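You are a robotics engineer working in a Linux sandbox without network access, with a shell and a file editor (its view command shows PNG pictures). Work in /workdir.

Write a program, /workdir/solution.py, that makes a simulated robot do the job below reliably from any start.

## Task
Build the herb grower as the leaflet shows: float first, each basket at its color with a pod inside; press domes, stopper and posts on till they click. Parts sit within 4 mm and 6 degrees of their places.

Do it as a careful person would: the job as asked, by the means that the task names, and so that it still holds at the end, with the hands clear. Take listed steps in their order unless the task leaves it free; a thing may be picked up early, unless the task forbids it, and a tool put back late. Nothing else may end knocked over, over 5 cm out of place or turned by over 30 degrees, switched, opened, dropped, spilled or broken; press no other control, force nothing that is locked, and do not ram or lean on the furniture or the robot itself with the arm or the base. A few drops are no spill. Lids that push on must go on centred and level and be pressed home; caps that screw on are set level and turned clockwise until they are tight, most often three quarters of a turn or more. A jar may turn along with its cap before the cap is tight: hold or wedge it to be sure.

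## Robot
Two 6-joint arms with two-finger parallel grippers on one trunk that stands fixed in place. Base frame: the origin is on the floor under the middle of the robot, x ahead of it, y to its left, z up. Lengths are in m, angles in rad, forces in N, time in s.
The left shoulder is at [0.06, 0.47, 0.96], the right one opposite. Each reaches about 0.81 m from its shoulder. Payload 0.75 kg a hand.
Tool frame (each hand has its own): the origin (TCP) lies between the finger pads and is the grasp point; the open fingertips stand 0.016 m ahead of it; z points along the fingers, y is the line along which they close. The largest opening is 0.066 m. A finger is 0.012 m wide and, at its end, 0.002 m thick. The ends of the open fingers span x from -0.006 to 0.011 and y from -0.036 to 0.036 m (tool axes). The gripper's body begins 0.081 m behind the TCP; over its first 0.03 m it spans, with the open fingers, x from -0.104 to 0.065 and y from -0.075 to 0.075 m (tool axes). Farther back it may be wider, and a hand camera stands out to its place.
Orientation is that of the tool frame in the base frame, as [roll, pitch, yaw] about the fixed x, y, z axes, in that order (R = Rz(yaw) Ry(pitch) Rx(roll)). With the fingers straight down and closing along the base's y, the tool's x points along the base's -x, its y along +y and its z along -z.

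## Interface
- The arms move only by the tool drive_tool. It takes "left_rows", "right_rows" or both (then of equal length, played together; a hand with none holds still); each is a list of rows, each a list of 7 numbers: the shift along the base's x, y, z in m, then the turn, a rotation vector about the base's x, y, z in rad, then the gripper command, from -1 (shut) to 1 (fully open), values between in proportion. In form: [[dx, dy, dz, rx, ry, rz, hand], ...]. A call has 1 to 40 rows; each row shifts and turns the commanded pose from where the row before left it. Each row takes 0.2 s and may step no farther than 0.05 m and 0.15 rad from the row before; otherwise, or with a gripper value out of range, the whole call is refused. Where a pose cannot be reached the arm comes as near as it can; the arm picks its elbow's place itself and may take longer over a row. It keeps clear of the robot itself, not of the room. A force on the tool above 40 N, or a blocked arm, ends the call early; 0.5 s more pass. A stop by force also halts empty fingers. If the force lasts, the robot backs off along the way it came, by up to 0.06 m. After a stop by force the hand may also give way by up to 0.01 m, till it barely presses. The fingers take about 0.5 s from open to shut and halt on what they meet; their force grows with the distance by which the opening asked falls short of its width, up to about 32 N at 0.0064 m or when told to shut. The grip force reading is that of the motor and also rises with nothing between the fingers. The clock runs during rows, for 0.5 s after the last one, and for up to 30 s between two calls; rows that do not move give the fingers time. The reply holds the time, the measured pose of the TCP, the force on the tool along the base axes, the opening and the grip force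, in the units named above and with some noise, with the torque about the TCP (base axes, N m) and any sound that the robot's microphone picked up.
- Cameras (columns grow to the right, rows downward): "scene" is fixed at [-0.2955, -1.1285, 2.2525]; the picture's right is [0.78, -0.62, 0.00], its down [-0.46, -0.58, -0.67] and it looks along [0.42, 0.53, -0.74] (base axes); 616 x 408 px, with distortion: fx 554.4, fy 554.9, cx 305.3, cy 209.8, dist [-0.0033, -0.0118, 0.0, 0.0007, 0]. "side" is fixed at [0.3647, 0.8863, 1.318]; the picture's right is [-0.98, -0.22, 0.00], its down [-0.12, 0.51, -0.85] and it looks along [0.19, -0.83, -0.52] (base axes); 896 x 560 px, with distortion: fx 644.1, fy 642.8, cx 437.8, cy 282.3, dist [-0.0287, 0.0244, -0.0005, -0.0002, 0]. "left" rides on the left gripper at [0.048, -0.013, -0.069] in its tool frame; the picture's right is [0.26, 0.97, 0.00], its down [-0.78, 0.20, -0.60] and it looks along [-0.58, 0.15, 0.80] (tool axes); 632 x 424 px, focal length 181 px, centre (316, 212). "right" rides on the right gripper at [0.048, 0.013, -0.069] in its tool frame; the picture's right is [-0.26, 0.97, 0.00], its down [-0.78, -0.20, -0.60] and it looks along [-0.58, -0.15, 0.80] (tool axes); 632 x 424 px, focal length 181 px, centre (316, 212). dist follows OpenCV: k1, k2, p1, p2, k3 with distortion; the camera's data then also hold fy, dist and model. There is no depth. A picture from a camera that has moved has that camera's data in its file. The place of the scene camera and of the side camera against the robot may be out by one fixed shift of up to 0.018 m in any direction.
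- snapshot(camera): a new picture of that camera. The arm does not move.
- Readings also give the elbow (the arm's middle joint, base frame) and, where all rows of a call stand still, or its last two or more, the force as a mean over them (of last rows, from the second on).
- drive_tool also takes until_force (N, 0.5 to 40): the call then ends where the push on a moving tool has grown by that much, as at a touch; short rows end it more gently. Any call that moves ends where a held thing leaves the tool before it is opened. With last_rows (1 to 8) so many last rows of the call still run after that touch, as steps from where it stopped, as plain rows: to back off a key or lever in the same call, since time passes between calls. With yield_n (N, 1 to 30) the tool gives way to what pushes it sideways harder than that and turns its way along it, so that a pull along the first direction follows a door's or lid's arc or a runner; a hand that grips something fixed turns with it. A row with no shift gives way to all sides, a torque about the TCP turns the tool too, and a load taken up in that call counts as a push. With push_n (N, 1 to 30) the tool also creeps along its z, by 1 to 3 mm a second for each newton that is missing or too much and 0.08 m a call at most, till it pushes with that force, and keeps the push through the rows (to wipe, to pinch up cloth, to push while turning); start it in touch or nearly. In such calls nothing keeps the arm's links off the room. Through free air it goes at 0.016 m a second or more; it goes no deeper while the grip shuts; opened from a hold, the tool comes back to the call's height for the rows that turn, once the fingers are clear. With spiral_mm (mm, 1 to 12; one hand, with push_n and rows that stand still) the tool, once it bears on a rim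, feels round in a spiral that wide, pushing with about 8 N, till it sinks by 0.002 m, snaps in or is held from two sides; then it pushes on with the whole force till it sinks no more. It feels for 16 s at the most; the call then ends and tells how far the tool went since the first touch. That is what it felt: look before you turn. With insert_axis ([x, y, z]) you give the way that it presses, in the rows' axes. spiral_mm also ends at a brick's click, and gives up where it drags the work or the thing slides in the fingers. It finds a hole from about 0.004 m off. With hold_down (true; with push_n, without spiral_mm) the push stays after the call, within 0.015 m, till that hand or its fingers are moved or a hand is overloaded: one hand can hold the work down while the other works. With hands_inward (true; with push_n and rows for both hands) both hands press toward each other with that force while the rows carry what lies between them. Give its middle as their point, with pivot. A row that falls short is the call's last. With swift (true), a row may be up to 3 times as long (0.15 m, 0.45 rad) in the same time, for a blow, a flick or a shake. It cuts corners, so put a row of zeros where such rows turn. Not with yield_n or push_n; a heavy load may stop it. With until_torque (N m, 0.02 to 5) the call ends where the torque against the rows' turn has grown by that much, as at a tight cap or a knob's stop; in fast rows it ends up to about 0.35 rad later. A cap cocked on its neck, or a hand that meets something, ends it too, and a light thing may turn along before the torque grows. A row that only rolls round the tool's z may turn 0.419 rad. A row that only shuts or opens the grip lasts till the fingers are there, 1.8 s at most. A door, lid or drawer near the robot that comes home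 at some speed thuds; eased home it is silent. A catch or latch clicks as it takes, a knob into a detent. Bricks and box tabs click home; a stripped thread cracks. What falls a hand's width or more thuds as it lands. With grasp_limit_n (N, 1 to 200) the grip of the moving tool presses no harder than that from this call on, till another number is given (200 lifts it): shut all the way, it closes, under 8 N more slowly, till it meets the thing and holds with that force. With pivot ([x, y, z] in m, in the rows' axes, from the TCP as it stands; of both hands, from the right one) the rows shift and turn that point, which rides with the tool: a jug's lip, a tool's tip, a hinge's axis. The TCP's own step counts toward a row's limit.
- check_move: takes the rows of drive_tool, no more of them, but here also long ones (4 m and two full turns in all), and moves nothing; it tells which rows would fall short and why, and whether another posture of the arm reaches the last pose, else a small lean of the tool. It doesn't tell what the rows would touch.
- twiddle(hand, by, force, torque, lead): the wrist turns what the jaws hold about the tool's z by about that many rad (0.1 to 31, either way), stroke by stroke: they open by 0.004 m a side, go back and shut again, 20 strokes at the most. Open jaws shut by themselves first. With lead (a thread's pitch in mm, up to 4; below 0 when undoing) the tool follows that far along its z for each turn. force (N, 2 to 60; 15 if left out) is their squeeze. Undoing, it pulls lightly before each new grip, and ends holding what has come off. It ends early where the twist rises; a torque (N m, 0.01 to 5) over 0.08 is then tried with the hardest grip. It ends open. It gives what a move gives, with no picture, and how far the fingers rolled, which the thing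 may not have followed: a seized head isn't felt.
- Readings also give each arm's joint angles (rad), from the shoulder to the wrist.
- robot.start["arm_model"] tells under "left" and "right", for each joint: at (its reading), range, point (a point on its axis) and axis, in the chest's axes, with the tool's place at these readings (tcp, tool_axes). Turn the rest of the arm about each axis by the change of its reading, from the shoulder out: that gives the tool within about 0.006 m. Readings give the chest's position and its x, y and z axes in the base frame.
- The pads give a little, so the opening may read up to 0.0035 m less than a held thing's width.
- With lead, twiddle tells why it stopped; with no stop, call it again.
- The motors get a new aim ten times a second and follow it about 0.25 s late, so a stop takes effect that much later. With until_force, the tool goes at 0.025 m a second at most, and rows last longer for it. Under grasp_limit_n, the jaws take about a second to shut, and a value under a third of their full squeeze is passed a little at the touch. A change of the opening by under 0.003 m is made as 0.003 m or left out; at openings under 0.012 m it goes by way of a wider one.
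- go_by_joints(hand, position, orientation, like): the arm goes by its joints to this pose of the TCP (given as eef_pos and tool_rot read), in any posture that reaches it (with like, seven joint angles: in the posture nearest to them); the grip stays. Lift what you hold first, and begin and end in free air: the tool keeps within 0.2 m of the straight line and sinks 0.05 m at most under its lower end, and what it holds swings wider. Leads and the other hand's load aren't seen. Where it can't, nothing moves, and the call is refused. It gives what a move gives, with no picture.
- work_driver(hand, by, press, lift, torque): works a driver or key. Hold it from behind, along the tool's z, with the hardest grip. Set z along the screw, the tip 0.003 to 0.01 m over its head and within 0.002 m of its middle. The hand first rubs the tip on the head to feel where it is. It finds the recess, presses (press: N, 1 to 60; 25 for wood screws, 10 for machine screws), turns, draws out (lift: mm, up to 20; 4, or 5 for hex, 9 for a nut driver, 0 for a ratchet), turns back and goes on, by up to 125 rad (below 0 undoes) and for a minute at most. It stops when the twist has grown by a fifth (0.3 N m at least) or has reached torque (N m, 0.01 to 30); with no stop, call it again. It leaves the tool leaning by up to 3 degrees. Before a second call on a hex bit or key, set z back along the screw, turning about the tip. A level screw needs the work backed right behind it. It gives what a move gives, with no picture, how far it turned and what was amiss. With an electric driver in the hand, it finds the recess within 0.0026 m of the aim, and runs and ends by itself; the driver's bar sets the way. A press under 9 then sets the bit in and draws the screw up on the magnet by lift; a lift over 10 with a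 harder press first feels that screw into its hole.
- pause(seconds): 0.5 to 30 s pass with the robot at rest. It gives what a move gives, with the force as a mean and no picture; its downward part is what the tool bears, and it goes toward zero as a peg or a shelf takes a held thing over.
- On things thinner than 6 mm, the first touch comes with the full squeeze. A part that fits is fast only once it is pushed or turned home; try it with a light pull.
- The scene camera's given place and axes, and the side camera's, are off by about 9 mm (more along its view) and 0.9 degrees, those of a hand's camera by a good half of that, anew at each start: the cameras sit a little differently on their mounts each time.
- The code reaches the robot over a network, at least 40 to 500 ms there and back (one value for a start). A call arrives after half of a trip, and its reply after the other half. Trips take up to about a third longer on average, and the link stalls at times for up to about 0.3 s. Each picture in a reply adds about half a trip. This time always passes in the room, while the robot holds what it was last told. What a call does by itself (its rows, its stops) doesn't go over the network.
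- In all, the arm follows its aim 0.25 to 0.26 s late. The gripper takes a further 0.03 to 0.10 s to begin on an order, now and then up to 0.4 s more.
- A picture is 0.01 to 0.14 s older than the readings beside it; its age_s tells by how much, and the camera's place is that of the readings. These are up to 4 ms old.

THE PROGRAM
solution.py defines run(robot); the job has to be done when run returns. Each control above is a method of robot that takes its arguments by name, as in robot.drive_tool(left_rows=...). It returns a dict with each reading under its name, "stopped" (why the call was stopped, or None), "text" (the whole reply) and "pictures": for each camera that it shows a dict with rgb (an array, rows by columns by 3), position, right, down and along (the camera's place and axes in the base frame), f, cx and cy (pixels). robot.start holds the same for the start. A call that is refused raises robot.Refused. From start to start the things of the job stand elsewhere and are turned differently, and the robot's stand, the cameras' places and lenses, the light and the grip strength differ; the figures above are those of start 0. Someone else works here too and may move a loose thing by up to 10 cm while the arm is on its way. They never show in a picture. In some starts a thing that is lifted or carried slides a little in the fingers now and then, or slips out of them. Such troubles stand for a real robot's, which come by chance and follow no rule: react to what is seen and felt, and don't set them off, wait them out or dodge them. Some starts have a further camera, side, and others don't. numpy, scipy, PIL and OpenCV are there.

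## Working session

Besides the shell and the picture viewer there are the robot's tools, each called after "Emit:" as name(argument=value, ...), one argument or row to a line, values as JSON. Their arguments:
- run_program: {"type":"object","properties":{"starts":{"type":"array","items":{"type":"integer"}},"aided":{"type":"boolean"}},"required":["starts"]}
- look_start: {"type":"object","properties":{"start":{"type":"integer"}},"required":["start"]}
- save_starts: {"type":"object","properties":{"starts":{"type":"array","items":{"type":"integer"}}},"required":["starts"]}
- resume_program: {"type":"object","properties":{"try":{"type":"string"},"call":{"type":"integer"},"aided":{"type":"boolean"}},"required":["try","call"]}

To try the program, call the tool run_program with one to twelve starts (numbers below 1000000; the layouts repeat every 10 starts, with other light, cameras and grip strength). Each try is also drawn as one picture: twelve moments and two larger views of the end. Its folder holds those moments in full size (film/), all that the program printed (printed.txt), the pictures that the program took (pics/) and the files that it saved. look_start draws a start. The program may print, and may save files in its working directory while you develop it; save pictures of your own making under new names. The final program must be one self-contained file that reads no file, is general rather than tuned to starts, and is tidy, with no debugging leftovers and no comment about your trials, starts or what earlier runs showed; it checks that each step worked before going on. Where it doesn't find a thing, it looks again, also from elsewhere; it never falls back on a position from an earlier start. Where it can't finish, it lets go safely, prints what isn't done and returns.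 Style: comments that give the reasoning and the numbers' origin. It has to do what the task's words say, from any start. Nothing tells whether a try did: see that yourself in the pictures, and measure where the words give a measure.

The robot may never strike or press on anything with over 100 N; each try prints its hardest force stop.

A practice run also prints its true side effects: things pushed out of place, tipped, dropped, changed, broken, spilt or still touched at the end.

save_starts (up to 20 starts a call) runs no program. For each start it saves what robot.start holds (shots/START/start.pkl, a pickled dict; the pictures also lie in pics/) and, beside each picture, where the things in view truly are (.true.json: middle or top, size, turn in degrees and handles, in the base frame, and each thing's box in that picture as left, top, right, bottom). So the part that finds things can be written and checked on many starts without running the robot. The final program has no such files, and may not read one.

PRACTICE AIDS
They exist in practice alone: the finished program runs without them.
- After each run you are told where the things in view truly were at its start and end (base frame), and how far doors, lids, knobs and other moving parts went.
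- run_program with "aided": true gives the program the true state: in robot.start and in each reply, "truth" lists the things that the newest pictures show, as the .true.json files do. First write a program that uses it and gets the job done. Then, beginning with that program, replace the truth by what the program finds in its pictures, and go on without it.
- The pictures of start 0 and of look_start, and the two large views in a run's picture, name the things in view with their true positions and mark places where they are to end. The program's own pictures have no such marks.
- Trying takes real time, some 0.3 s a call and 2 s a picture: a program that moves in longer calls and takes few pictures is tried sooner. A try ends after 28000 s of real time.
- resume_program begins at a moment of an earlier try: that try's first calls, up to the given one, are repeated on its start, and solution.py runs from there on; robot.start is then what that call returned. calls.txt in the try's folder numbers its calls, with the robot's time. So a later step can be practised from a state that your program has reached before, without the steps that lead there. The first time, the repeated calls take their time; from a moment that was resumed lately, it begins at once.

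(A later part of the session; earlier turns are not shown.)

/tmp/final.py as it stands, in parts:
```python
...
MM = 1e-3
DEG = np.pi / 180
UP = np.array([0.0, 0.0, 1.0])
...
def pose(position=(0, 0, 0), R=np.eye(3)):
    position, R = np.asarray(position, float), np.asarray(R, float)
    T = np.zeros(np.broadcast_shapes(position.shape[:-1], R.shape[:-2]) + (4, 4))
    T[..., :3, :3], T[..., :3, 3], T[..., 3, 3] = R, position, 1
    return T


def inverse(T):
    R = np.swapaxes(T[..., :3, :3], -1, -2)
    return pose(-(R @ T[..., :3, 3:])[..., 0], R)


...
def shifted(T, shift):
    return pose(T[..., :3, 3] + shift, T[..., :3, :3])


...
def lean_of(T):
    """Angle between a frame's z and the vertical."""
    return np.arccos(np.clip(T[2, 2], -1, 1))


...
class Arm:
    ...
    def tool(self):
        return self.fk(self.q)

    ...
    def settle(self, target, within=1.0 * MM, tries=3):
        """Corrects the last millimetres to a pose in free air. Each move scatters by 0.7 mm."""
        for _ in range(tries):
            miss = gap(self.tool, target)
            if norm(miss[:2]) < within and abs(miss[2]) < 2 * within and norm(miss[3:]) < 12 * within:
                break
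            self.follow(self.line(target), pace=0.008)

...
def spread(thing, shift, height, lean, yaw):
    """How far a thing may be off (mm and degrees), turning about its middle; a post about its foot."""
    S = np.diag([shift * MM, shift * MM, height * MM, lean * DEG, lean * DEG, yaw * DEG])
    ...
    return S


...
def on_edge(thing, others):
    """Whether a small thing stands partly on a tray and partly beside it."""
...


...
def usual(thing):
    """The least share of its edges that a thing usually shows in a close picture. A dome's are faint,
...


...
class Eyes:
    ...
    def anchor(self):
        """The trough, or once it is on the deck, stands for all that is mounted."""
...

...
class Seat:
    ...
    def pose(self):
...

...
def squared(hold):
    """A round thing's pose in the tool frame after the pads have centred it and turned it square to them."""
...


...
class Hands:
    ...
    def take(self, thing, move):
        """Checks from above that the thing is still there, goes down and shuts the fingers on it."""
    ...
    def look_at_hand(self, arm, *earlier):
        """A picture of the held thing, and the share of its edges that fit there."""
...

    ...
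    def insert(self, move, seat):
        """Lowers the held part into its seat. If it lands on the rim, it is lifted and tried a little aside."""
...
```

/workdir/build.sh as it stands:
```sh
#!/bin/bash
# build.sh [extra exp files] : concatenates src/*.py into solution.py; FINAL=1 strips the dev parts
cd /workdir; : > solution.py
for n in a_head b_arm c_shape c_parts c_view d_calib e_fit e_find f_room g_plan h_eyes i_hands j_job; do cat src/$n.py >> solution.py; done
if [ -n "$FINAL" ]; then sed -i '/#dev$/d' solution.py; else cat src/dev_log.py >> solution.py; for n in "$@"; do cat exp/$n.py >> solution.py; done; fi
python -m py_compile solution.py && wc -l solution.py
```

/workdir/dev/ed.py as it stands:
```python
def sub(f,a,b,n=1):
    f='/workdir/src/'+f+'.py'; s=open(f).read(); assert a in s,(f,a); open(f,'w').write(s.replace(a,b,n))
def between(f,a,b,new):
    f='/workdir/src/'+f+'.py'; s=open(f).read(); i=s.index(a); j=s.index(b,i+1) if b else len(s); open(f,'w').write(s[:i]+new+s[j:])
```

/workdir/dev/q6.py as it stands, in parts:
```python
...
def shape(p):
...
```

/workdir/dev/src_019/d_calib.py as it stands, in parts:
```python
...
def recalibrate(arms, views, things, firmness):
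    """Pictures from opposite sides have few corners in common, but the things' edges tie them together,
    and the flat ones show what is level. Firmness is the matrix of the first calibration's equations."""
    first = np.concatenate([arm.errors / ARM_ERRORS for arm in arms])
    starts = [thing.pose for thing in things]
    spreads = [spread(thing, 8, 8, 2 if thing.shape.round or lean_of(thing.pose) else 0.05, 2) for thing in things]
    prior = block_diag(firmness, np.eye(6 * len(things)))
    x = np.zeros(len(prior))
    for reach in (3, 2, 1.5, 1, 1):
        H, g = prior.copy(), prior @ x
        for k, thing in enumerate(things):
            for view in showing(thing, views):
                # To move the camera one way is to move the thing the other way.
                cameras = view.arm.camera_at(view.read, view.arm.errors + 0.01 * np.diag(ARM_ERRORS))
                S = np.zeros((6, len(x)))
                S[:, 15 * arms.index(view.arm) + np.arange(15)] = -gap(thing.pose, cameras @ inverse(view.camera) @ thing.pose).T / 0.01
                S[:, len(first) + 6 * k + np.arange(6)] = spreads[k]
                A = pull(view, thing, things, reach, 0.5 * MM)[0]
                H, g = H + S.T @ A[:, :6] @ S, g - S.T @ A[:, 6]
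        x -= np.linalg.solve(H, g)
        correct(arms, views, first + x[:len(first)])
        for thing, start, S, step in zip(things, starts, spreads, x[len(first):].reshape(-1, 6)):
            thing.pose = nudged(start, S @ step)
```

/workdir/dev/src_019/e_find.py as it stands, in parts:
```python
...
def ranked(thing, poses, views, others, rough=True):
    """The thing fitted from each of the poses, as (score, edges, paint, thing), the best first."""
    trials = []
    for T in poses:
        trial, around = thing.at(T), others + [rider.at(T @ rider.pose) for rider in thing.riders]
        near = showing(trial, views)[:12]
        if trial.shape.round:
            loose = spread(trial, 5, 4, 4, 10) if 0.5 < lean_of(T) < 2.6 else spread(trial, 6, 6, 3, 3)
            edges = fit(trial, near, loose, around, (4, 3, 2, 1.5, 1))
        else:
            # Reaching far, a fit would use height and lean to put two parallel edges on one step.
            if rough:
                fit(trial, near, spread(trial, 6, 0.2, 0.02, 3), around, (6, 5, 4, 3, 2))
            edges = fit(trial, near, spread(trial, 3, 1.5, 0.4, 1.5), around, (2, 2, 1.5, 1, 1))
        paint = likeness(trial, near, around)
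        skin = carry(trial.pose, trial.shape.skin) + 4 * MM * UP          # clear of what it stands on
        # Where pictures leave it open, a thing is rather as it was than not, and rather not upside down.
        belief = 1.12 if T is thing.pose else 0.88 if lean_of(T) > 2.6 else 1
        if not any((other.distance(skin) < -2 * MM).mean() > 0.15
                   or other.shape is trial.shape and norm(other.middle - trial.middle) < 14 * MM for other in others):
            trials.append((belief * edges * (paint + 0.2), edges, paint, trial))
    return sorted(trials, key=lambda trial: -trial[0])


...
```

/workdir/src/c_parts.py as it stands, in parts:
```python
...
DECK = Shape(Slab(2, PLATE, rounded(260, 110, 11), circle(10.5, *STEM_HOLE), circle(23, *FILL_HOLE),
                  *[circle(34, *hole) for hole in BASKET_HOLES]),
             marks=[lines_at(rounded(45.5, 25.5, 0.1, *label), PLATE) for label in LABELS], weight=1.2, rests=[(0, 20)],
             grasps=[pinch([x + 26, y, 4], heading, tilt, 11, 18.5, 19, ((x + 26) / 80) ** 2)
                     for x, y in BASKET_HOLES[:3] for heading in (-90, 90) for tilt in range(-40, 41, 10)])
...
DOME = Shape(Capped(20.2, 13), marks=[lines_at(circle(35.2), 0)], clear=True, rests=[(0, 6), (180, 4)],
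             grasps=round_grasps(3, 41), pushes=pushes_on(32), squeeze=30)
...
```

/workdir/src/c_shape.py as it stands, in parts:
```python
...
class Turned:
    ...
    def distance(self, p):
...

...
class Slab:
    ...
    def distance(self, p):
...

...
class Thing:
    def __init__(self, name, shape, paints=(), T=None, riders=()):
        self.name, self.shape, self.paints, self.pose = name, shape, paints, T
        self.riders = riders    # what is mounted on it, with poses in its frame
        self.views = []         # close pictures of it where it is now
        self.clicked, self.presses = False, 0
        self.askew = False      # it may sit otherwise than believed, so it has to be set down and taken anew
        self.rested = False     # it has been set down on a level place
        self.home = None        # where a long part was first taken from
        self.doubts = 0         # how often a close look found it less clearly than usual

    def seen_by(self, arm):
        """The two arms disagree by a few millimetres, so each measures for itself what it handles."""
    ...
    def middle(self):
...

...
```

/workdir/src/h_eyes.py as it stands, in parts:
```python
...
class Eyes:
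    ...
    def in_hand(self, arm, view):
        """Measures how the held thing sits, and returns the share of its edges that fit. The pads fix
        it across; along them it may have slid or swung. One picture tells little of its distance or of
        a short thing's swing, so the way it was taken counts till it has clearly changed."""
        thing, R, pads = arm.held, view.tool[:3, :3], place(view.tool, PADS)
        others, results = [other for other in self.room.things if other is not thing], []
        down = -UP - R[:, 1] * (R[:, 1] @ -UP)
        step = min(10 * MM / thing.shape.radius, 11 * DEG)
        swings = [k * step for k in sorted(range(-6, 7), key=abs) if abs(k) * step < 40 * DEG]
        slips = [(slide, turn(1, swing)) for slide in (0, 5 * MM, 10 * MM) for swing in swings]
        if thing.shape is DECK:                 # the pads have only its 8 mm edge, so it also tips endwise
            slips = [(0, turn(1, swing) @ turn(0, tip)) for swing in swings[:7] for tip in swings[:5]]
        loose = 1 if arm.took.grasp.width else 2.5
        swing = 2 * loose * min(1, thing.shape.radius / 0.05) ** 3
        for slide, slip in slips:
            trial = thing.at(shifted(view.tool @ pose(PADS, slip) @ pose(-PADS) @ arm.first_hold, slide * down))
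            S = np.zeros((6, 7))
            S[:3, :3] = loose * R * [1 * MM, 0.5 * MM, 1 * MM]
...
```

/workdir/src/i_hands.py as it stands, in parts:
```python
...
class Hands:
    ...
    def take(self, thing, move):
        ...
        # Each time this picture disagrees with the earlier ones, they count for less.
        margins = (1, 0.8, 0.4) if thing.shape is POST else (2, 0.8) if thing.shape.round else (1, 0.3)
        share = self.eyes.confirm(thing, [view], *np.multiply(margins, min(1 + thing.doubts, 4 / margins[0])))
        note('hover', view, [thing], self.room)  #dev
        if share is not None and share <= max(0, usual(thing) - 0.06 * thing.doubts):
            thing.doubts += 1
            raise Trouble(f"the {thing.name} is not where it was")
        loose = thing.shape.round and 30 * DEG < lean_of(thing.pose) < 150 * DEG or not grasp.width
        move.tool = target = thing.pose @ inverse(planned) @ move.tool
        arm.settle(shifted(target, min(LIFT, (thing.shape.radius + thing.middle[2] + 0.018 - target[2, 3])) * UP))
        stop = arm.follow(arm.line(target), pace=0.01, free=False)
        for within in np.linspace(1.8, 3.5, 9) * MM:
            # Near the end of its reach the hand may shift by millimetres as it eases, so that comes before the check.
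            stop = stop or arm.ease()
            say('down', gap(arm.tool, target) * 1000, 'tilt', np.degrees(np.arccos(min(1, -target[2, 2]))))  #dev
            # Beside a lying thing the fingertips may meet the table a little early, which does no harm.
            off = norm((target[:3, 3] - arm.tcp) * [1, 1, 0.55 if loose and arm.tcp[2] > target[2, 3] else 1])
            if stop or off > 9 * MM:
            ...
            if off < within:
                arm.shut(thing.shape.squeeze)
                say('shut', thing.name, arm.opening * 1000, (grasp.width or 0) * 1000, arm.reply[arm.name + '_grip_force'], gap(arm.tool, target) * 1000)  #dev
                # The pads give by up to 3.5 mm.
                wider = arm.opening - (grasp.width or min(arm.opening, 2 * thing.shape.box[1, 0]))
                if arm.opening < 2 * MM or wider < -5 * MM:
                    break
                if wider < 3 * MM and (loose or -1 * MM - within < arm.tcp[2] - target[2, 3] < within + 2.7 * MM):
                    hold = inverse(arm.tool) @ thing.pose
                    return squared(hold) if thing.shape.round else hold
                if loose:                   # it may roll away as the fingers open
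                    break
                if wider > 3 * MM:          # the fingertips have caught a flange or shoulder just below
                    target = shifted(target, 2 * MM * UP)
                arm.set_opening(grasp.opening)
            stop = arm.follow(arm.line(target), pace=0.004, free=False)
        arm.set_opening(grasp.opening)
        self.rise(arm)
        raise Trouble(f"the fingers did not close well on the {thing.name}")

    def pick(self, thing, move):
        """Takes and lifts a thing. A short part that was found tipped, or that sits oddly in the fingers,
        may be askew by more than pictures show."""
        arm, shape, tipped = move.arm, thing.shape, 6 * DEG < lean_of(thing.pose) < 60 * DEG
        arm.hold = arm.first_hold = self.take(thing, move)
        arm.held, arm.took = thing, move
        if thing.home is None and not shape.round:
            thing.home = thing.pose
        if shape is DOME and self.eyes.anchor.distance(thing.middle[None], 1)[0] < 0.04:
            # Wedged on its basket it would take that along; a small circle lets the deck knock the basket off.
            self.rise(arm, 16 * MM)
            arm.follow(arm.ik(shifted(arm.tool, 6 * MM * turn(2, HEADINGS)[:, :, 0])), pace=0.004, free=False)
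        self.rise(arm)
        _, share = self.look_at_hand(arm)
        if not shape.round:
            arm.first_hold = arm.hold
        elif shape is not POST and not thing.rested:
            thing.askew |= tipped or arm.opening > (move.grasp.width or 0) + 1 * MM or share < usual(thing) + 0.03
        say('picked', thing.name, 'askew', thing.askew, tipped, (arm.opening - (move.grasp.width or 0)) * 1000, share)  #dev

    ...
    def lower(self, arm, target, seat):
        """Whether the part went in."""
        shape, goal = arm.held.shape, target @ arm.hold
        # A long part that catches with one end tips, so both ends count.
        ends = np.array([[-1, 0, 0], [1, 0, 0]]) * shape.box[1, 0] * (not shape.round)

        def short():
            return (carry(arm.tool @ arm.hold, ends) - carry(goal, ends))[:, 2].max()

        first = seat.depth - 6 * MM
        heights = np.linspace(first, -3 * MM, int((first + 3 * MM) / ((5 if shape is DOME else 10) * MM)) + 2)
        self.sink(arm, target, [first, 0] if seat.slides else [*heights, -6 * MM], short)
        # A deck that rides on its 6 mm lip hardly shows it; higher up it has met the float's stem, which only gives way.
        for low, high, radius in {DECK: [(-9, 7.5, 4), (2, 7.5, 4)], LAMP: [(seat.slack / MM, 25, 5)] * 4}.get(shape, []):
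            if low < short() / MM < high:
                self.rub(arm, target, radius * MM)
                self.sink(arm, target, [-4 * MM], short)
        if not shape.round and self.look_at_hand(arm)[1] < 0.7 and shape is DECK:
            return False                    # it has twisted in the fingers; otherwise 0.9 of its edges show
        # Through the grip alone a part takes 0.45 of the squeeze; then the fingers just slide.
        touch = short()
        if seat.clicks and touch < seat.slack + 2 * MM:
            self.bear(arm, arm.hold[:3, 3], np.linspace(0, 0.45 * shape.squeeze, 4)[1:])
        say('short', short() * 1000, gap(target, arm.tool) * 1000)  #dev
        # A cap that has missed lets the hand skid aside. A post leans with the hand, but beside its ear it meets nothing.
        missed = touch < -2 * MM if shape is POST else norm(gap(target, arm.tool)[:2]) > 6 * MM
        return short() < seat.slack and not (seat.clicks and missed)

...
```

```bash
cd /workdir && cp -r src dev/src_020b && cat > /tmp/e.py <<'EOF'
import sys
sys.path.insert(0,'dev')
from ed import *
sub('e_find', """            loose = spread(trial, 5, 4, 4, 10) if 0.5 < lean_of(T) < 2.6 else spread(trial, 6, 6, 3, 3)
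""", """            # A dome's faint edges would let it lean by chance, so without a reason it stays level.
            level = trial.shape is DOME and lean_of(T) < 1 * DEG and not on_edge(trial, others)
            loose = spread(trial, 5, 4, 4, 10) if 0.5 < lean_of(T) < 2.6 else spread(trial, 6, 6, 3 * (not level), 3)
""")
sub('d_calib', """    spreads = [spread(thing, 8, 8, 2 if thing.shape.round or lean_of(thing.pose) else 0.05, 2) for thing in things]
""", """    may_lean = [lean_of(thing.pose) > 0 or thing.shape.round and not thing.shape.clear for thing in things]
    spreads = [spread(thing, 8, 8, 2 if free else 0.05, 2) for thing, free in zip(things, may_lean)]
""")
sub('h_eyes', """        swings = [k * step for k in sorted(range(-6, 7), key=abs) if abs(k) * step < 40 * DEG]
""", """        # A dome is nearly a ball and looks much the same when swung, so only its slide can be told.
        swings = [k * step for k in sorted(range(-6, 7), key=abs) if abs(k) * step < (40 * DEG if thing.shape is not DOME else step)]
""")
sub('i_hands', """        arm.hold = arm.first_hold = self.take(thing, move)
        arm.held, arm.took = thing, move
        if thing.home is None and not shape.round:
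            thing.home = thing.pose
        if shape is DOME and self.eyes.anchor.distance(thing.middle[None], 1)[0] < 0.04:
""", """        on_basket = shape is DOME and self.eyes.anchor.distance(thing.middle[None], 1)[0] < 0.04
        if on_basket:                       # the basket's flange is as wide as the dome, and the fingers must miss it
            move.tool = shifted(move.tool, 4 * MM * UP)
        arm.hold = arm.first_hold = self.take(thing, move)
        arm.held, arm.took = thing, move
        if thing.home is None and not shape.round:
            thing.home = thing.pose
        if on_basket:
""")
sub('i_hands', "self.look_at_hand(arm)[1] < 0.7 and shape is DECK:", "self.look_at_hand(arm)[1] < usual(arm.held) and shape is DECK:")
EOF
python /tmp/e.py && ./build.sh && cat src/b_arm.py src/c_view.py src/e_fit.py
```

```text
2591 solution.py


# ---------------------------------------------------------------- the arms

# Link lengths as in robot.start["arm_model"]: upper arm (with its sideways kink), forearm, hand.
UPPER_ARM = np.array([0.0595, 0.0, 0.300])
FOREARM, HAND = 0.300, 0.1997
# The model's joint ranges less a margin. The elbow stays bent and the wrist kinked, because a
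# straight one turns a millimetre of command into a large swing of the joints.
JOINT_RANGE = np.array([[-2.0, 2.0], [-1.7, 1.222], [0.50, 2.9], [-1.5, 1.5], [0.22, 2.12], [-2.97, 2.97]])
# The joints are position servos with dry friction. Their stiffness is in N m/rad; the rest is from
# moving them to and fro in free air: the lead (rad) by which a command must run ahead before a joint
# follows, and how that lead and the joint's sag grow with each N m of the arm's own weight.
STIFFNESS = np.array([43.0, 200.0, 230.0, 10.4, 37.0, 10.4])
LEAD = np.array([2.6, 4.3, 7.7, 2.2, 2.8, 3.0]) * 1e-3
LEAD_PER_TORQUE = np.array([0, 1.25, 0, 0, 0, 0]) * 1e-3
SAG_PER_TORQUE = np.array([0, 2.6, 2.0, 7.0, 5.0, 0]) * 1e-3
FULL_OPENING = 0.066


class Arm:
    """One arm. All poses and joint angles that pass in and out of this class are the true ones,
    that is the readings corrected by the calibration."""

    def __init__(self, robot, name):
        self.robot, self.name = robot, name
        self.side = s = 1 if name == "left" else -1
        self.stated_shoulder = np.add(robot.start["arm_model"][name]["point"][1], robot.start["chest position"])
        self.stated_mount = pose([0.04775, -0.01266 * s, -0.06938], Rotation.from_matrix(np.transpose(
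            [[0.2561 * s, 0.9666, 0], [-0.7761, 0.2056 * s, -0.5962], [-0.5763, 0.1528 * s, 0.8028]])).as_matrix())
        self.errors = np.zeros(15)              # what the calibration finds; see ARM_ERRORS
        self.picture, self.camera_shifts = robot.start["pictures"][name], []
        self.paints = None                      # the paints as its camera sees them
        self.grip = 1.0
        # The thing in the hand; its pose in the tool frame, by the latest picture and as it was
        # taken; the move that took it.
        self.held, self.hold, self.first_hold, self.took = None, None, None, None
        self.clicks = 0                         # how many have been heard
        self.take_reading(robot.start)
        self.lose_command()

    # -- kinematics

    @property
    def shoulder(self):
        return self.stated_shoulder + self.errors[12:]

    def links(self, q):
        """Tool pose, and a point on and the direction of each joint's axis."""
        q = np.asarray(q, float)
        s = -self.side              # the left arm is the right one's mirror image
        waist = turn(2, s * q[..., 0])
        upper = waist @ turn(1, q[..., 1])
        fore = upper @ turn(1, q[..., 2])
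        rolled = fore @ turn(2, s * q[..., 3])
        hand = rolled @ turn(1, q[..., 4]) @ turn(2, s * q[..., 5])
        elbow = self.shoulder + upper @ UPPER_ARM
        wrist = elbow + FOREARM * fore[..., 2]
        shoulder = np.broadcast_to(self.shoulder, wrist.shape)
        points = np.stack([shoulder, shoulder, elbow, wrist, wrist, wrist], -2)
        axes = np.stack([s * waist[..., 2], waist[..., 1], waist[..., 1],
                         s * fore[..., 2], rolled[..., 1], s * hand[..., 2]], -2)
        return pose(wrist + HAND * hand[..., 2], hand), points, axes

    def fk(self, q):
        return self.links(q)[0]

    def ik(self, T):
        """Joint angles for tool poses, elbow up; beyond reach the elbow comes out straight."""
        s = -self.side
        wrist = T[..., :3, 3] - HAND * T[..., :3, 2] - self.shoulder
        upper, kink = norm(UPPER_ARM), np.arctan2(UPPER_ARM[0], UPPER_ARM[2])
        bend = np.arccos(np.clip(((wrist ** 2).sum(-1) - upper ** 2 - FOREARM ** 2) / (2 * upper * FOREARM), -1, 1))
        azimuth = np.arctan2(wrist[..., 1], wrist[..., 0])
        lift = (np.arctan2(norm(wrist[..., :2]), wrist[..., 2])
                - np.arctan2(FOREARM * np.sin(bend), upper + FOREARM * np.cos(bend)))
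        M = np.swapaxes(turn(2, azimuth) @ turn(1, lift + bend), -1, -2) @ T[..., :3, :3]
        return np.stack([s * azimuth, lift - kink, bend + kink, s * np.arctan2(M[..., 1, 2], M[..., 0, 2]),
                         np.arccos(np.clip(M[..., 2, 2], -1, 1)), s * np.arctan2(M[..., 2, 1], -M[..., 2, 0])], -1)

    def slack(self, q):
        """How far joint angles stay inside their ranges; below 0 they are out of reach."""
        read = q - self.errors[:6]
        return np.minimum(read - JOINT_RANGE[:, 0], JOINT_RANGE[:, 1] - read).min(-1)

    def camera_at(self, read, errors):
        """The hand camera's pose at these joint readings if the arm had these errors."""
        T = self.fk(read + errors[..., :6]) @ nudged(self.stated_mount, errors[..., 6:12])
        return shifted(T, errors[..., 12:] - self.errors[12:])

    def give(self, q, force, at=(0, 0, 0)):
        """How far the joints yield to a force on a point of the tool frame."""
        T, points, axes = self.links(q)
        return (np.cross(place(T, at)[..., None, :] - points, force[..., None, :]) * axes).sum(-1) / STIFFNESS

    def rest(self, q):
        """How far beyond its command each joint comes to rest, and by how much more or less through friction."""
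        T, points, axes = self.links(q)
        elbow, wrist = points[..., 2, :], points[..., 3, :]
        torque = 0
        for joint, middle, weight in ((1, (self.shoulder + elbow) / 2, 7.8), (2, (elbow + wrist) / 2, 7.8),
                                      (5, place(T, [0, 0, -0.11]), 8.8)):
            moment = (np.cross(middle[..., None, :] - points, -weight * UP) * axes).sum(-1)
            torque = torque + moment * (np.arange(6) <= joint)
        load = self.give(q, -self.held.shape.weight * UP) if self.held else 0
        return SAG_PER_TORQUE * torque + load, LEAD + LEAD_PER_TORQUE * np.abs(torque)

    # -- readings

    def take_reading(self, reply):
        self.reply = reply
        # The position reading is finer than the joints', the joints' turn finer than the angles'.
        joints = np.delete(reply[self.name + "_joint angles"], 2)
        self.read = self.ik(pose(reply[self.name + "_eef_pos"] + self.errors[12:], self.fk(joints)[:3, :3]))
        self.opening = reply[self.name + "_grip_width"]
        if self.held:
            self.held.pose = self.tool @ self.hold

    @property
    def q(self):
        return self.read + self.errors[:6]

    @property
    def tool(self):
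        return self.fk(self.q)

    @property
    def tcp(self):
        return self.tool[:3, 3]

    def listen(self, reply):
        self.clicks += bool(re.search("heard:.*(snap|click)", reply["text"]))
        return reply

    def look(self):
        self.picture = picture = self.listen(self.robot.snapshot(camera=self.name))["pictures"][self.name]
        axes = Rotation.from_matrix(np.transpose([picture["right"], picture["down"], picture["along"]])).as_matrix()
        stated = pose(picture["position"], axes) @ inverse(self.stated_mount)
        # The camera's stated place is the freshest reading there is, but for a fixed shift.
        self.camera_shifts.append(stated[:3, 3] - self.reply[self.name + "_eef_pos"])
        return View(self, picture, self.ik(shifted(stated, self.errors[12:] - np.median(self.camera_shifts, 0))))

    def imagine(self, T):
        """The view from another tool pose, to tell what it would show; its pixels mean nothing."""
        return View(self, self.picture, self.ik(T) - self.errors[:6])

    # -- commands

    def lose_command(self):
        """Rows count from the robot's last command, which it does not tell. At first and after a
        stop it is only known to be near the tool; the next moves show where."""
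        self.command = self.read - self.rest(self.read)[0]
        self.command_variance = 20.0            # in units of one move's own scatter, squared
        self.drag = np.zeros(6)                 # which way each joint was last pulled, -1 to 1

    def send(self, commands, grip=None, **options):
        """Plays joint commands, one a row, with a new grip from the second row on. Returns the text
        of what ended the call early, if anything."""
        poses = [self.fk(self.command)]
        for T in self.fk(commands):
            last = poses[-1]
            step = gap(last, T)
            pieces = int(max(norm(step[:3]) / 0.048, norm(step[3:]) / 0.145)) + 1
            poses += [nudged(last, step * k / pieces) for k in range(1, pieces + 1)]
        poses = np.array(poses)
        rows = np.c_[gap(poses[:-1], poses[1:]).round(7), np.full(len(poses) - 1, self.grip)]
        if grip is not None:
            rows[1:, 6] = self.grip = grip
        self.command = commands[-1]
        for part in np.array_split(rows, (len(rows) + 39) // 40):
            reply = self.listen(self.robot.drive_tool(**{self.name + "_rows": part.tolist()}, **options))
            self.take_reading(reply)
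            if reply["stopped"] or "out of reach" in reply["text"]:
                self.lose_command()
                return reply["stopped"] or "out of reach"
        return None

    def paced(self, start, path, pace):
        """A path cut into rows of pace metres, easing in and out."""
        path = np.vstack([start, path])
        steps = gap(self.fk(path[:-1]), self.fk(path[1:]))
        length = np.r_[0, np.cumsum(np.maximum(norm(steps[:, :3]), 0.33 * norm(steps[:, 3:])) + 1e-9)]
        marks = [0.0]
        while marks[-1] < length[-1]:
            done = marks[-1]
            marks.append(done + min(pace, 5 * MM + 1.2 * done, 2 * MM + 0.55 * (length[-1] - done)))
        return np.transpose([np.interp(marks[1:], length, angles) for angles in path.T])

    def follow(self, *paths, pace=0.03, free=True, push=0):
        """Runs along paths of joint angles, each joint's command leading by its friction. In free air
        the place where the arm comes to rest corrects the idea of where the command lies. push adds
        to the commands, to press."""
        rows = self.q[None]
        for path in paths:
            rows = np.vstack([rows, self.paced(rows[-1], path, pace)])
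        rows = rows - self.errors[:6]
        # A joint turns round only for more than 1 mrad, which is about the noise of its reading.
        drags, turning = [], rows[0]
        for row in rows[1:]:
            moved = (np.abs(row - turning) > 1e-3) | ((row - turning) * self.drag > 0) & (np.abs(self.drag) == 1)
            self.drag = np.where(moved, np.sign(row - turning), self.drag)
            turning = np.where(moved, row, turning)
            drags.append(self.drag)
        sag, lead = self.rest(rows[1:])
        commands = rows[1:] - sag + lead * np.array(drags) + push
        start = self.read
        stop = self.send(np.vstack([commands, commands[-1]]))
        if free and not stop:
            # Only a joint that did move tells where its command is; one that stuck only bounds it.
            miss = self.read - rows[-1]
            slid = ((self.read - start) * self.drag > 1.5e-3) | (miss * self.drag < 0)
            beyond = miss - np.clip(miss, lead[-1] * (self.drag - 1), lead[-1] * (self.drag + 1))
            gain = self.command_variance / (self.command_variance + 1)
            self.command = self.command + gain * np.where(slid, miss, beyond)
            self.command_variance = gain + 0.04
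        return stop

    def line(self, target, start=None):
        """Joint angles along the straight way to a tool pose."""
        start = self.tool if start is None else start
        step = gap(start, target)
        count = int(max(norm(step[:3]) / 0.005, norm(step[3:]) / 0.03)) + 1
        return self.ik(nudged(start, step * np.linspace(0, 1, count + 1)[1:, None]))

    def swing(self, q, start=None):
        """Joint angles along the way that turns each joint evenly."""
        start = self.q if start is None else start
        return np.linspace(start, q, int(np.abs(q - start).max() / 0.025) + 2)[1:]

    def settle(self, target, within=1.0 * MM, tries=3):
        """Corrects the last millimetres to a pose in free air. Each move scatters by 0.7 mm."""
        for _ in range(tries):
            miss = gap(self.tool, target)
            if norm(miss[:2]) < within and abs(miss[2]) < 2 * within and norm(miss[3:]) < 12 * within:
                break
            self.follow(self.line(target), pace=0.008)

    def press(self, over, force, at):
        """Bears down with a force, at a point of the tool frame, keeping over a pose. The joints'
        commands run ahead by just what that force bends them, so that nothing pushes sideways."""
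        target = shifted(over, (self.tcp[2] - over[2, 3] - 1.5 * MM) * UP)
        return self.follow(self.line(target), pace=1 * MM, free=False, push=self.give(self.q, -force * UP, at))

    def ease(self, grip=None, **options):
        """Takes the joints' commands back to where friction alone holds the arm still."""
        self.drag = np.zeros(6)
        return self.send(np.tile(self.read - self.rest(self.read)[0], (4, 1)), grip, **options)

    def set_opening(self, width):
        self.ease(float(np.clip(2 * width / FULL_OPENING - 1, -1, 1)))

    def shut(self, force):
        self.ease(-1.0, grasp_limit_n=force)


# ---------------------------------------------------------------- pictures

# A finger's blade and its root, as fitted to their outline in the hand camera's pictures: corners
# in tool x, y beyond the pad, and tool z.
FINGER = [np.array(corners) * MM for corners in (
    [(x, y, 16.8) for x in (-1.7, 9) for y in (-1, 2.7)] + [(-22, 3.5, -42), (23, 2, -32), (19, 24.5, -35)],
    [(-20, 4, -42), (-16, 11, -91), (39, 3, -66), (19, -1, -36), (24, 12, -43), (22.5, 34, -40), (36, 12, -68), (-14, 47, -72)])]

# Colours as measured in pictures, against the camera's white: the logarithms of red/green, of
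# blue/green and of the brightness, then how far each varies with the shading.
PAINTS = {"white": (0.0, -0.01, -0.15, 0.035, 0.035, 0.2), "grey": (-0.015, 0.045, -0.72, 0.03, 0.03, 0.3),
          "clear": (-0.09, 0.04, -0.5, 0.03, 0.03, 0.2), "table": (0.155, -0.135, -1.0, 0.045, 0.045, 0.25),
          "peat": (0.28, -0.22, -1.4, 0.05, 0.05, 0.35), "bamboo": (0.14, -0.34, -0.31, 0.05, 0.07, 0.15),
          "cork": (0.27, -0.38, -0.7, 0.06, 0.07, 0.3), "orange": (0.68, -0.65, -1.06, 0.15, 0.15, 0.3),
          "green": (-0.48, -0.62, -1.4, 0.18, 0.25, 0.6), "purple": (0.3, 0.65, -1.25, 0.13, 0.22, 0.6),
          "yellow": (0.22, -0.9, -0.9, 0.11, 0.25, 0.55), "red": (1.0, -0.03, -1.45, 0.33, 0.12, 0.6),
          "blue": (-0.42, 0.45, -1.15, 0.12, 0.12, 0.55), "other": (0.0, 0.0, -1.5, 0.6, 0.6, 1.2)}
LIT_TRAY = (-0.025, 0.048, -0.58)           # the open part of a tray, likewise


def hue_of(rgb):
    shade = np.log(np.asarray(rgb, np.float32) + 8)
    return shade @ np.float32([[1, 0, 1 / 3], [-1, -1, 1 / 3], [0, 1, 1 / 3]])


class View:
    """A hand camera's picture, with the joint readings that it was taken at."""

    def __init__(self, arm, picture, read):
        self.arm, self.read, self.opening = arm, read, arm.opening
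        self.rgb = np.ascontiguousarray(picture["rgb"][..., :3])
        self.f, self.centre = picture["f"], np.array([picture["cx"], picture["cy"]]) - 0.5
        self.labels = self.labelled = None
        self.update()

    def tone(self):
        """On a log scale a step counts the same in light and shade. Colour counts double, as the
        clear domes differ from the tray in little else."""
        shade = np.log(self.rgb.astype(np.float32) + 30)
        return 2 * shade - shade.mean(-1, keepdims=True)

    def update(self):
        self.tool = self.arm.fk(self.read + self.arm.errors[:6])
        self.camera = self.arm.camera_at(self.read, self.arm.errors)
        self.eye = self.camera[:3, 3]
        self.clear = np.zeros(self.rgb.shape[:2], np.uint8)
        self.clear[2:-2, 2:-2] = 1
        for piece, side in itertools.product(FINGER, (1, -1)):
            corners = (piece + [0, self.opening / 2, 0]) * [1, side, 1]
            pixels = np.clip(self.project(carry(self.tool, corners))[0], -2e4, 2e4)
            cv2.fillConvexPoly(self.clear, cv2.convexHull(np.int32(pixels)), 0)

    def from_tool(self):
        """The same picture in the tool's frame, where a held post keeps its place. Its top stands in
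        front of the fingers, so they mask nothing."""
        view = copy.copy(self)
        view.tool, view.camera = pose(), inverse(self.tool) @ self.camera
        view.eye, view.clear = view.camera[:3, 3], np.pad(np.ones_like(self.clear[2:-2, 2:-2]), 2)
        return view

    def shows(self, paints):
        """Whether each pixel's likeliest paint is one of these."""
        if self.labelled is not self.arm.paints:
            hue = hue_of(cv2.GaussianBlur(self.rgb, (3, 3), 0))
            costs = [cv2.transform(np.square(hue - p[:3]), 0.5 / np.square([p[3:]])) + np.log(p[3:]).sum() for p in self.arm.paints]
            self.labels, self.labelled = np.argmin(costs, 0).astype(np.uint8), self.arm.paints
            self.labels[(self.rgb.min(-1) > 215) & (self.rgb.max(-1) > 250)] = list(PAINTS).index("white")
        return np.isin(list(PAINTS), paints)[self.labels]

    def project(self, points):
        """Pixels and depths of points."""
        local = (points - self.eye) @ self.camera[:3, :3]
        depth = np.maximum(local[..., 2], 1e-6)
        return self.centre + self.f * local[..., :2] / depth[..., None], depth

    def rays(self, pixels):
        flat = (np.asarray(pixels, float) - self.centre) / self.f
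        return unit(np.concatenate([flat, np.ones_like(flat[..., :1])], -1) @ self.camera[:3, :3].T)

    def at(self, image, pixels):
        """An image's nearest values at pixels; those outside it take the border's."""
        column = np.clip(pixels[..., 0] + 0.5, 0, image.shape[1] - 1).astype(int)
        return image[np.clip(pixels[..., 1] + 0.5, 0, image.shape[0] - 1).astype(int), column]

    def unhidden(self, points, things):
        """Which points no thing stands in front of."""
        steps = np.r_[np.arange(1, 30, 2), np.arange(30, 340, 4)] * MM
        toward, seen = unit(self.eye - points), np.ones(len(points), bool)
        for thing in things:
            # Most things are nowhere near the sight lines, and of the others only the box needs walking through.
            near = np.flatnonzero(seen & (norm(np.cross(thing.middle - points, toward)) < thing.shape.radius))
            if len(near):
                start, along = carry(inverse(thing.pose), points[near]), toward[near] @ thing.pose[:3, :3] + 1e-12
                ends = np.sort((thing.shape.box[:, None] - start) / along, 0)
                enter, leave = np.maximum(ends[0].max(1), 0), np.minimum(ends[1].min(1), norm(self.eye - points[near]))
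                far = enter[:, None] + steps[steps < (leave - enter).max()]
                ray, k = np.nonzero(far < leave[:, None])
                seen[near[ray[thing.shape.distance(start[ray] + far[ray, k, None] * along[ray]) < -0.3 * MM]]] = False
        return seen

    def edges(self, thing, others):
        """The thing's edges that this picture can show: their points, and the normals of the planes
        through them and the eye."""
        rows = thing.shape.edges(place(inverse(thing.pose), self.eye))
        points = carry(thing.pose, rows[:, :3])
        planes = np.cross(rows[:, 3:] @ thing.pose[:3, :3].T, unit(points - self.eye))
        pixels, depth = self.project(points)
        keep = (self.at(self.clear, pixels) > 0) & (depth > 0.03) & (norm(planes) > 0.2)
        keep[keep] = self.unhidden(points[keep], [other for other in others if other is not thing] + [thing] * (not thing.shape.clear))
        return points[keep], unit(planes[keep])

    def steps_near(self, points, planes, reach):
        """Looks across each edge for a step in the picture, about reach pixels to either side.
        Returns how far off it is (pixels), how sure it is (0 to 1), and pixels per metre there."""
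        pixels, depth = self.project(points)
        across = (planes @ self.camera[:3, :3])[:, :2]
        scale, across = self.f / depth / norm(across), unit(across)
        offsets = np.arange(-int(4 * reach + 4), int(4 * reach + 5)) / 2
        line = pixels[:, None] + offsets[:, None] * across[:, None]
        beside = (across[:, ::-1] * [1, -1])[:, None]
        tone = sum(cv2.remap(self.tone, np.float32(line + k * beside), None, cv2.INTER_LINEAR) for k in (-1, 0, 1)) / 3
        step = norm(tone[:, 3:] - tone[:, :-3]) * (self.at(self.clear, line[:, 3:]) & self.at(self.clear, line[:, :-3]))
        before, here, after, offsets = step[:, :-2], step[:, 1:-1], step[:, 2:], offsets[2:-3] + 0.25
        # Grain makes steps of about 0.03; from 0.1 on a step is surely an edge.
        sure = ((here > before) & (here >= after) & (before > 0) & (after > 0)) * here ** 2 / (here ** 2 + 0.07 ** 2)
        best = (sure * here ** 0.3 * np.exp(-0.5 * (offsets / reach) ** 2)).argmax(1)
        before, here, after, sure = (a[np.arange(len(best)), best] for a in (before, here, after, sure))
        return offsets[best] + 0.25 * (after - before) / np.maximum(2 * here - before - after, 1e-6) * (sure > 0), sure, scale


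# ---------------------------------------------------------------- fitting shapes to pictures

def pull(view, thing, others, reach, shake):
    """How one picture's steps pull on a thing: the least-squares equations (6 x 7) for a step of its
    pose, then how many of its edges lie on a step, and how many should. Shake is how far the camera
    may be from its reckoned place."""
    points, planes = view.edges(thing, others)
    if len(points) < 5:
        return np.zeros((6, 7)), 0, 0
    # A step of reach beyond the first is a pixel, or 1.5 mm where that is more.
    wide = 1 + (reach - 1) * np.clip(1.5 * MM * view.f / np.median(view.project(points)[1]), 1, 4)
    off, sure, scale = view.steps_near(points, planes, wide)
    # Edge points less than 4 pixels apart share their errors and count as one.
    crowd = np.minimum(1, scale * 2.5 * MM / 4)
    weight = crowd * sure / (1 + (off / (0.6 * wide)) ** 2) / (0.5 ** 2 + (0.3 * MM * scale) ** 2)
    # Blur and round corners make a thing look up to a pixel larger or smaller all round, just as
    # if it were nearer or farther. That and the shake are each picture's own unknowns.
    swell = planes @ unit(points.mean(0) - view.eye)
    swell *= (0.7 + 0.2 * MM * scale) / max(swell.std(), 1e-3)
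    J = np.c_[scale[:, None] * np.c_[planes, np.cross(points - thing.pose[:3, 3], planes)], off]
    own = np.c_[scale[:, None] * planes * shake, swell]
    mixed = own.T @ (weight[:, None] * J)
    A = J.T @ (weight[:, None] * J) - mixed.T @ np.linalg.solve(own.T @ (weight[:, None] * own) + np.eye(4), mixed)
    return A[:6], (crowd * sure * (np.abs(off) < 0.8 + 0.4 * MM * scale)).sum(), crowd.sum()


def fit(thing, views, spread, others=(), reaches=(4, 3, 2, 1.5, 1, 1), shake=0.5 * MM):
    """Moves a thing till its edges lie on the pictures' steps, and returns the share of them that do.
    The spread says how far it may be from where it was: a matrix whose columns are such steps."""
    start, x = thing.pose, np.zeros(spread.shape[1])            # in units of the spread
    for reach in reaches:
        A, found, sought = map(sum, zip((np.zeros((6, 7)), 0, 5), *(pull(view, thing, others, reach, shake) for view in views)))
        x -= np.linalg.solve(spread.T @ A[:, :6] @ spread + np.eye(len(x)), x - spread.T @ A[:, 6])
        thing.pose = nudged(start, spread @ x)
    return found / sought


def fit_post(post, views, spread, others=(), shake=0.5 * MM):
    """Fits a post, and returns a score and the share of its edges that fit. Its long sides fit however
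    far it slides or tips toward the camera, so the edges of its lower pin, its foot and its tip count extra."""
    score = edges = fit(post, views, spread, others, (3, 2, 1.5, 1, 1), shake)
    for view in views:
        points, planes = view.edges(post, others)
        if len(points):
            off, sure, scale = view.steps_near(points, planes, 1)
            good = sure ** 2 * np.exp(-(off / (0.8 + 0.2 * MM * scale)) ** 2)
            part = np.digitize(carry(inverse(post.pose), points)[:, 2] / MM, (POST_PIN + 0.5, 50, 171))
            score += np.bincount(part, good, 4) / (np.bincount(part, None, 4) + 2) @ (1, 0.4, 0, 0.7) / len(views)
    return score, edges
```

```bash
cd /workdir && cat > /tmp/e.py <<'EOF'
import sys
sys.path.insert(0,'dev')
from ed import *
sub('i_hands', """        move.tool = target = thing.pose @ inverse(planned) @ move.tool
        arm.settle(""", """        move.tool = thing.pose @ inverse(planned) @ move.tool
        back = 2 * MM * thing.pose[:3, 2] * np.sign(-move.tool[:3, 2] @ thing.pose[:3, 2])      # along its axis
        target = shifted(move.tool, min(thing.snags, 2) * back)
        arm.settle(""")
sub('i_hands', """                    hold = inverse(arm.tool) @ thing.pose
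                    return squared(hold) if thing.shape.round else hold
                if loose:                   # it may roll away as the fingers open
                    break
                if wider > 3 * MM:          # the fingertips have caught a flange or shoulder just below
                    target = shifted(target, 2 * MM * UP)
""", """                    hold, thing.snags = inverse(arm.tool) @ thing.pose, 0
                    return squared(hold) if thing.shape.round else hold
                if wider > 3 * MM:          # the fingertips have caught a flange or shoulder just beyond
                    target, thing.snags = shifted(target, back), thing.snags + loose
                if loose:                   # it may roll away as the fingers open
                    break
""")
sub('c_shape', """        self.doubts = 0         # how often a close look found it less clearly than usual
""", """        self.doubts = 0         # how often a close look found it less clearly than usual
        self.snags = 0          # how often the fingers have just closed on a wider part of it than meant
""")
EOF
python /tmp/e.py && ./build.sh && cat dev/fake2.py | head -60; (time python dev/fake2.py 24 > /tmp/f24.txt 2>&1) 2>&1 | grep real & (python dev/fake2.py 27 > /tmp/f27.txt 2>&1); wait; for f in /tmp/f24.txt /tmp/f27.txt; do grep -E "locate dome|Trace|Error|Stopped" $f | head -12; tail -3 $f | cut -c1-200; done
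```

```text
2594 solution.py
# kinematic stand-in with blind vision stubs: catches plain bugs in planning/handling. usage: fake2.py 20 21 ..
import sys,os,pickle,numpy as np,time
sys.path.insert(0,'/workdir/dev')
from fake import *
D='/tmp/f'+sys.argv[1]; os.makedirs(D,exist_ok=True); os.chdir(D)
for k in('pose','norm','UP','MM','DEG','lean_of'): globals()[k]=G[k]
def go(s):
    r=R(f'/workdir/runs/007_start{s}'); F=pickle.load(open(f'/workdir/runs/007_start{s}/found.pkl','rb')); G['_D'].clear()
    for p in r.start['pictures'].values(): p['rgb']=np.zeros((424,632,3),np.uint8)
    def stock(j):
        by={}
        for n,T in F: by.setdefault(n,[]).append(T)
        for n,L in dict(trough=[j.trough],deck=[j.deck],lamp=[j.lamp],float=[j.float],stopper=[j.stopper],pod=j.pods,dome=j.domes,post=j.posts,small=j.trays[:1],large=j.trays[1:],leaflet=[j.leaflet],**{c:[b] for c,b in zip(G['COLOURS'],j.baskets)}).items():
            for t,T in zip(L,by[n]):
                t.pose=T; t.pose=G['levelled'](t); j.room.things.append(t)
        j.room.table=np.mean([t.pose[2,3] for t in j.trays]); j.room.work=[j.trough]
        t=j.stopper; on=j.room.distance((t.middle*[1,1,0]+(j.room.table+.004)*UP)[None],[t],False)[0]<0
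        t.pose=t.shape.resting(t.middle*[1,1,0]+(j.room.table+.008*on)*UP,*((np.pi/2,np.arctan2(t.pose[1,2],t.pose[0,2])) if s in(25,26) else ()))
        if j.lamp.pose[:3,0]@j.deck.pose[:3,0]<0: j.lamp.pose=j.lamp.pose@pose(R=G['turn'](2,np.pi))
        for a in j.arms: a.paints=np.float32(list(G['PAINTS'].values())); j.hands.rise(a,max(1.04-a.tcp[2],.005))
    G['Job'].take_stock=stock
    G['fit']=lambda t,*a,**k:1.; G['likeness']=lambda *a:.5; G['guesses']=lambda *a:[]; G['Eyes'].find_post=lambda *a:True; G['fit_post']=lambda *a,**k:(2,1)
    take=G.setdefault('_take',G['Hands'].take)
    def take2(h,t,m): r.w=m.grasp.width or .03; return take(h,t,m)
    G['Hands'].take=take2
    drive=r.drive_tool
    def d2(**kw):
        o=drive(**kw)
        for h in r.a:
            if o[h+'_grip_width']<1e-4: o[h+'_grip_width']=r.w
        o['text']='heard: snap' if np.random.rand()<.15 else ''; return o
    r.drive_tool=d2; G['note']=lambda *a:0
    t=time.time(); G['run'](r); print(s,'sim',round(r.t),'cpu',round(time.time()-t)); os.system(f"grep -v '!' out.txt > out{s}.txt; grep -E 'TROUBLE|pull|improv' out{s}.txt")
for s in sys.argv[1:]: go(int(s))
real	0m34.076s
18 pull? worst 2.02 0.33 [-40.  -0.   0.   0.   0.  15.]
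24 sim 1977 cpu 33
17 pull? worst 2.1 0.88 [-40.  20.   0.   0.   0.   0.]
27 sim 2042 cpu 38
```

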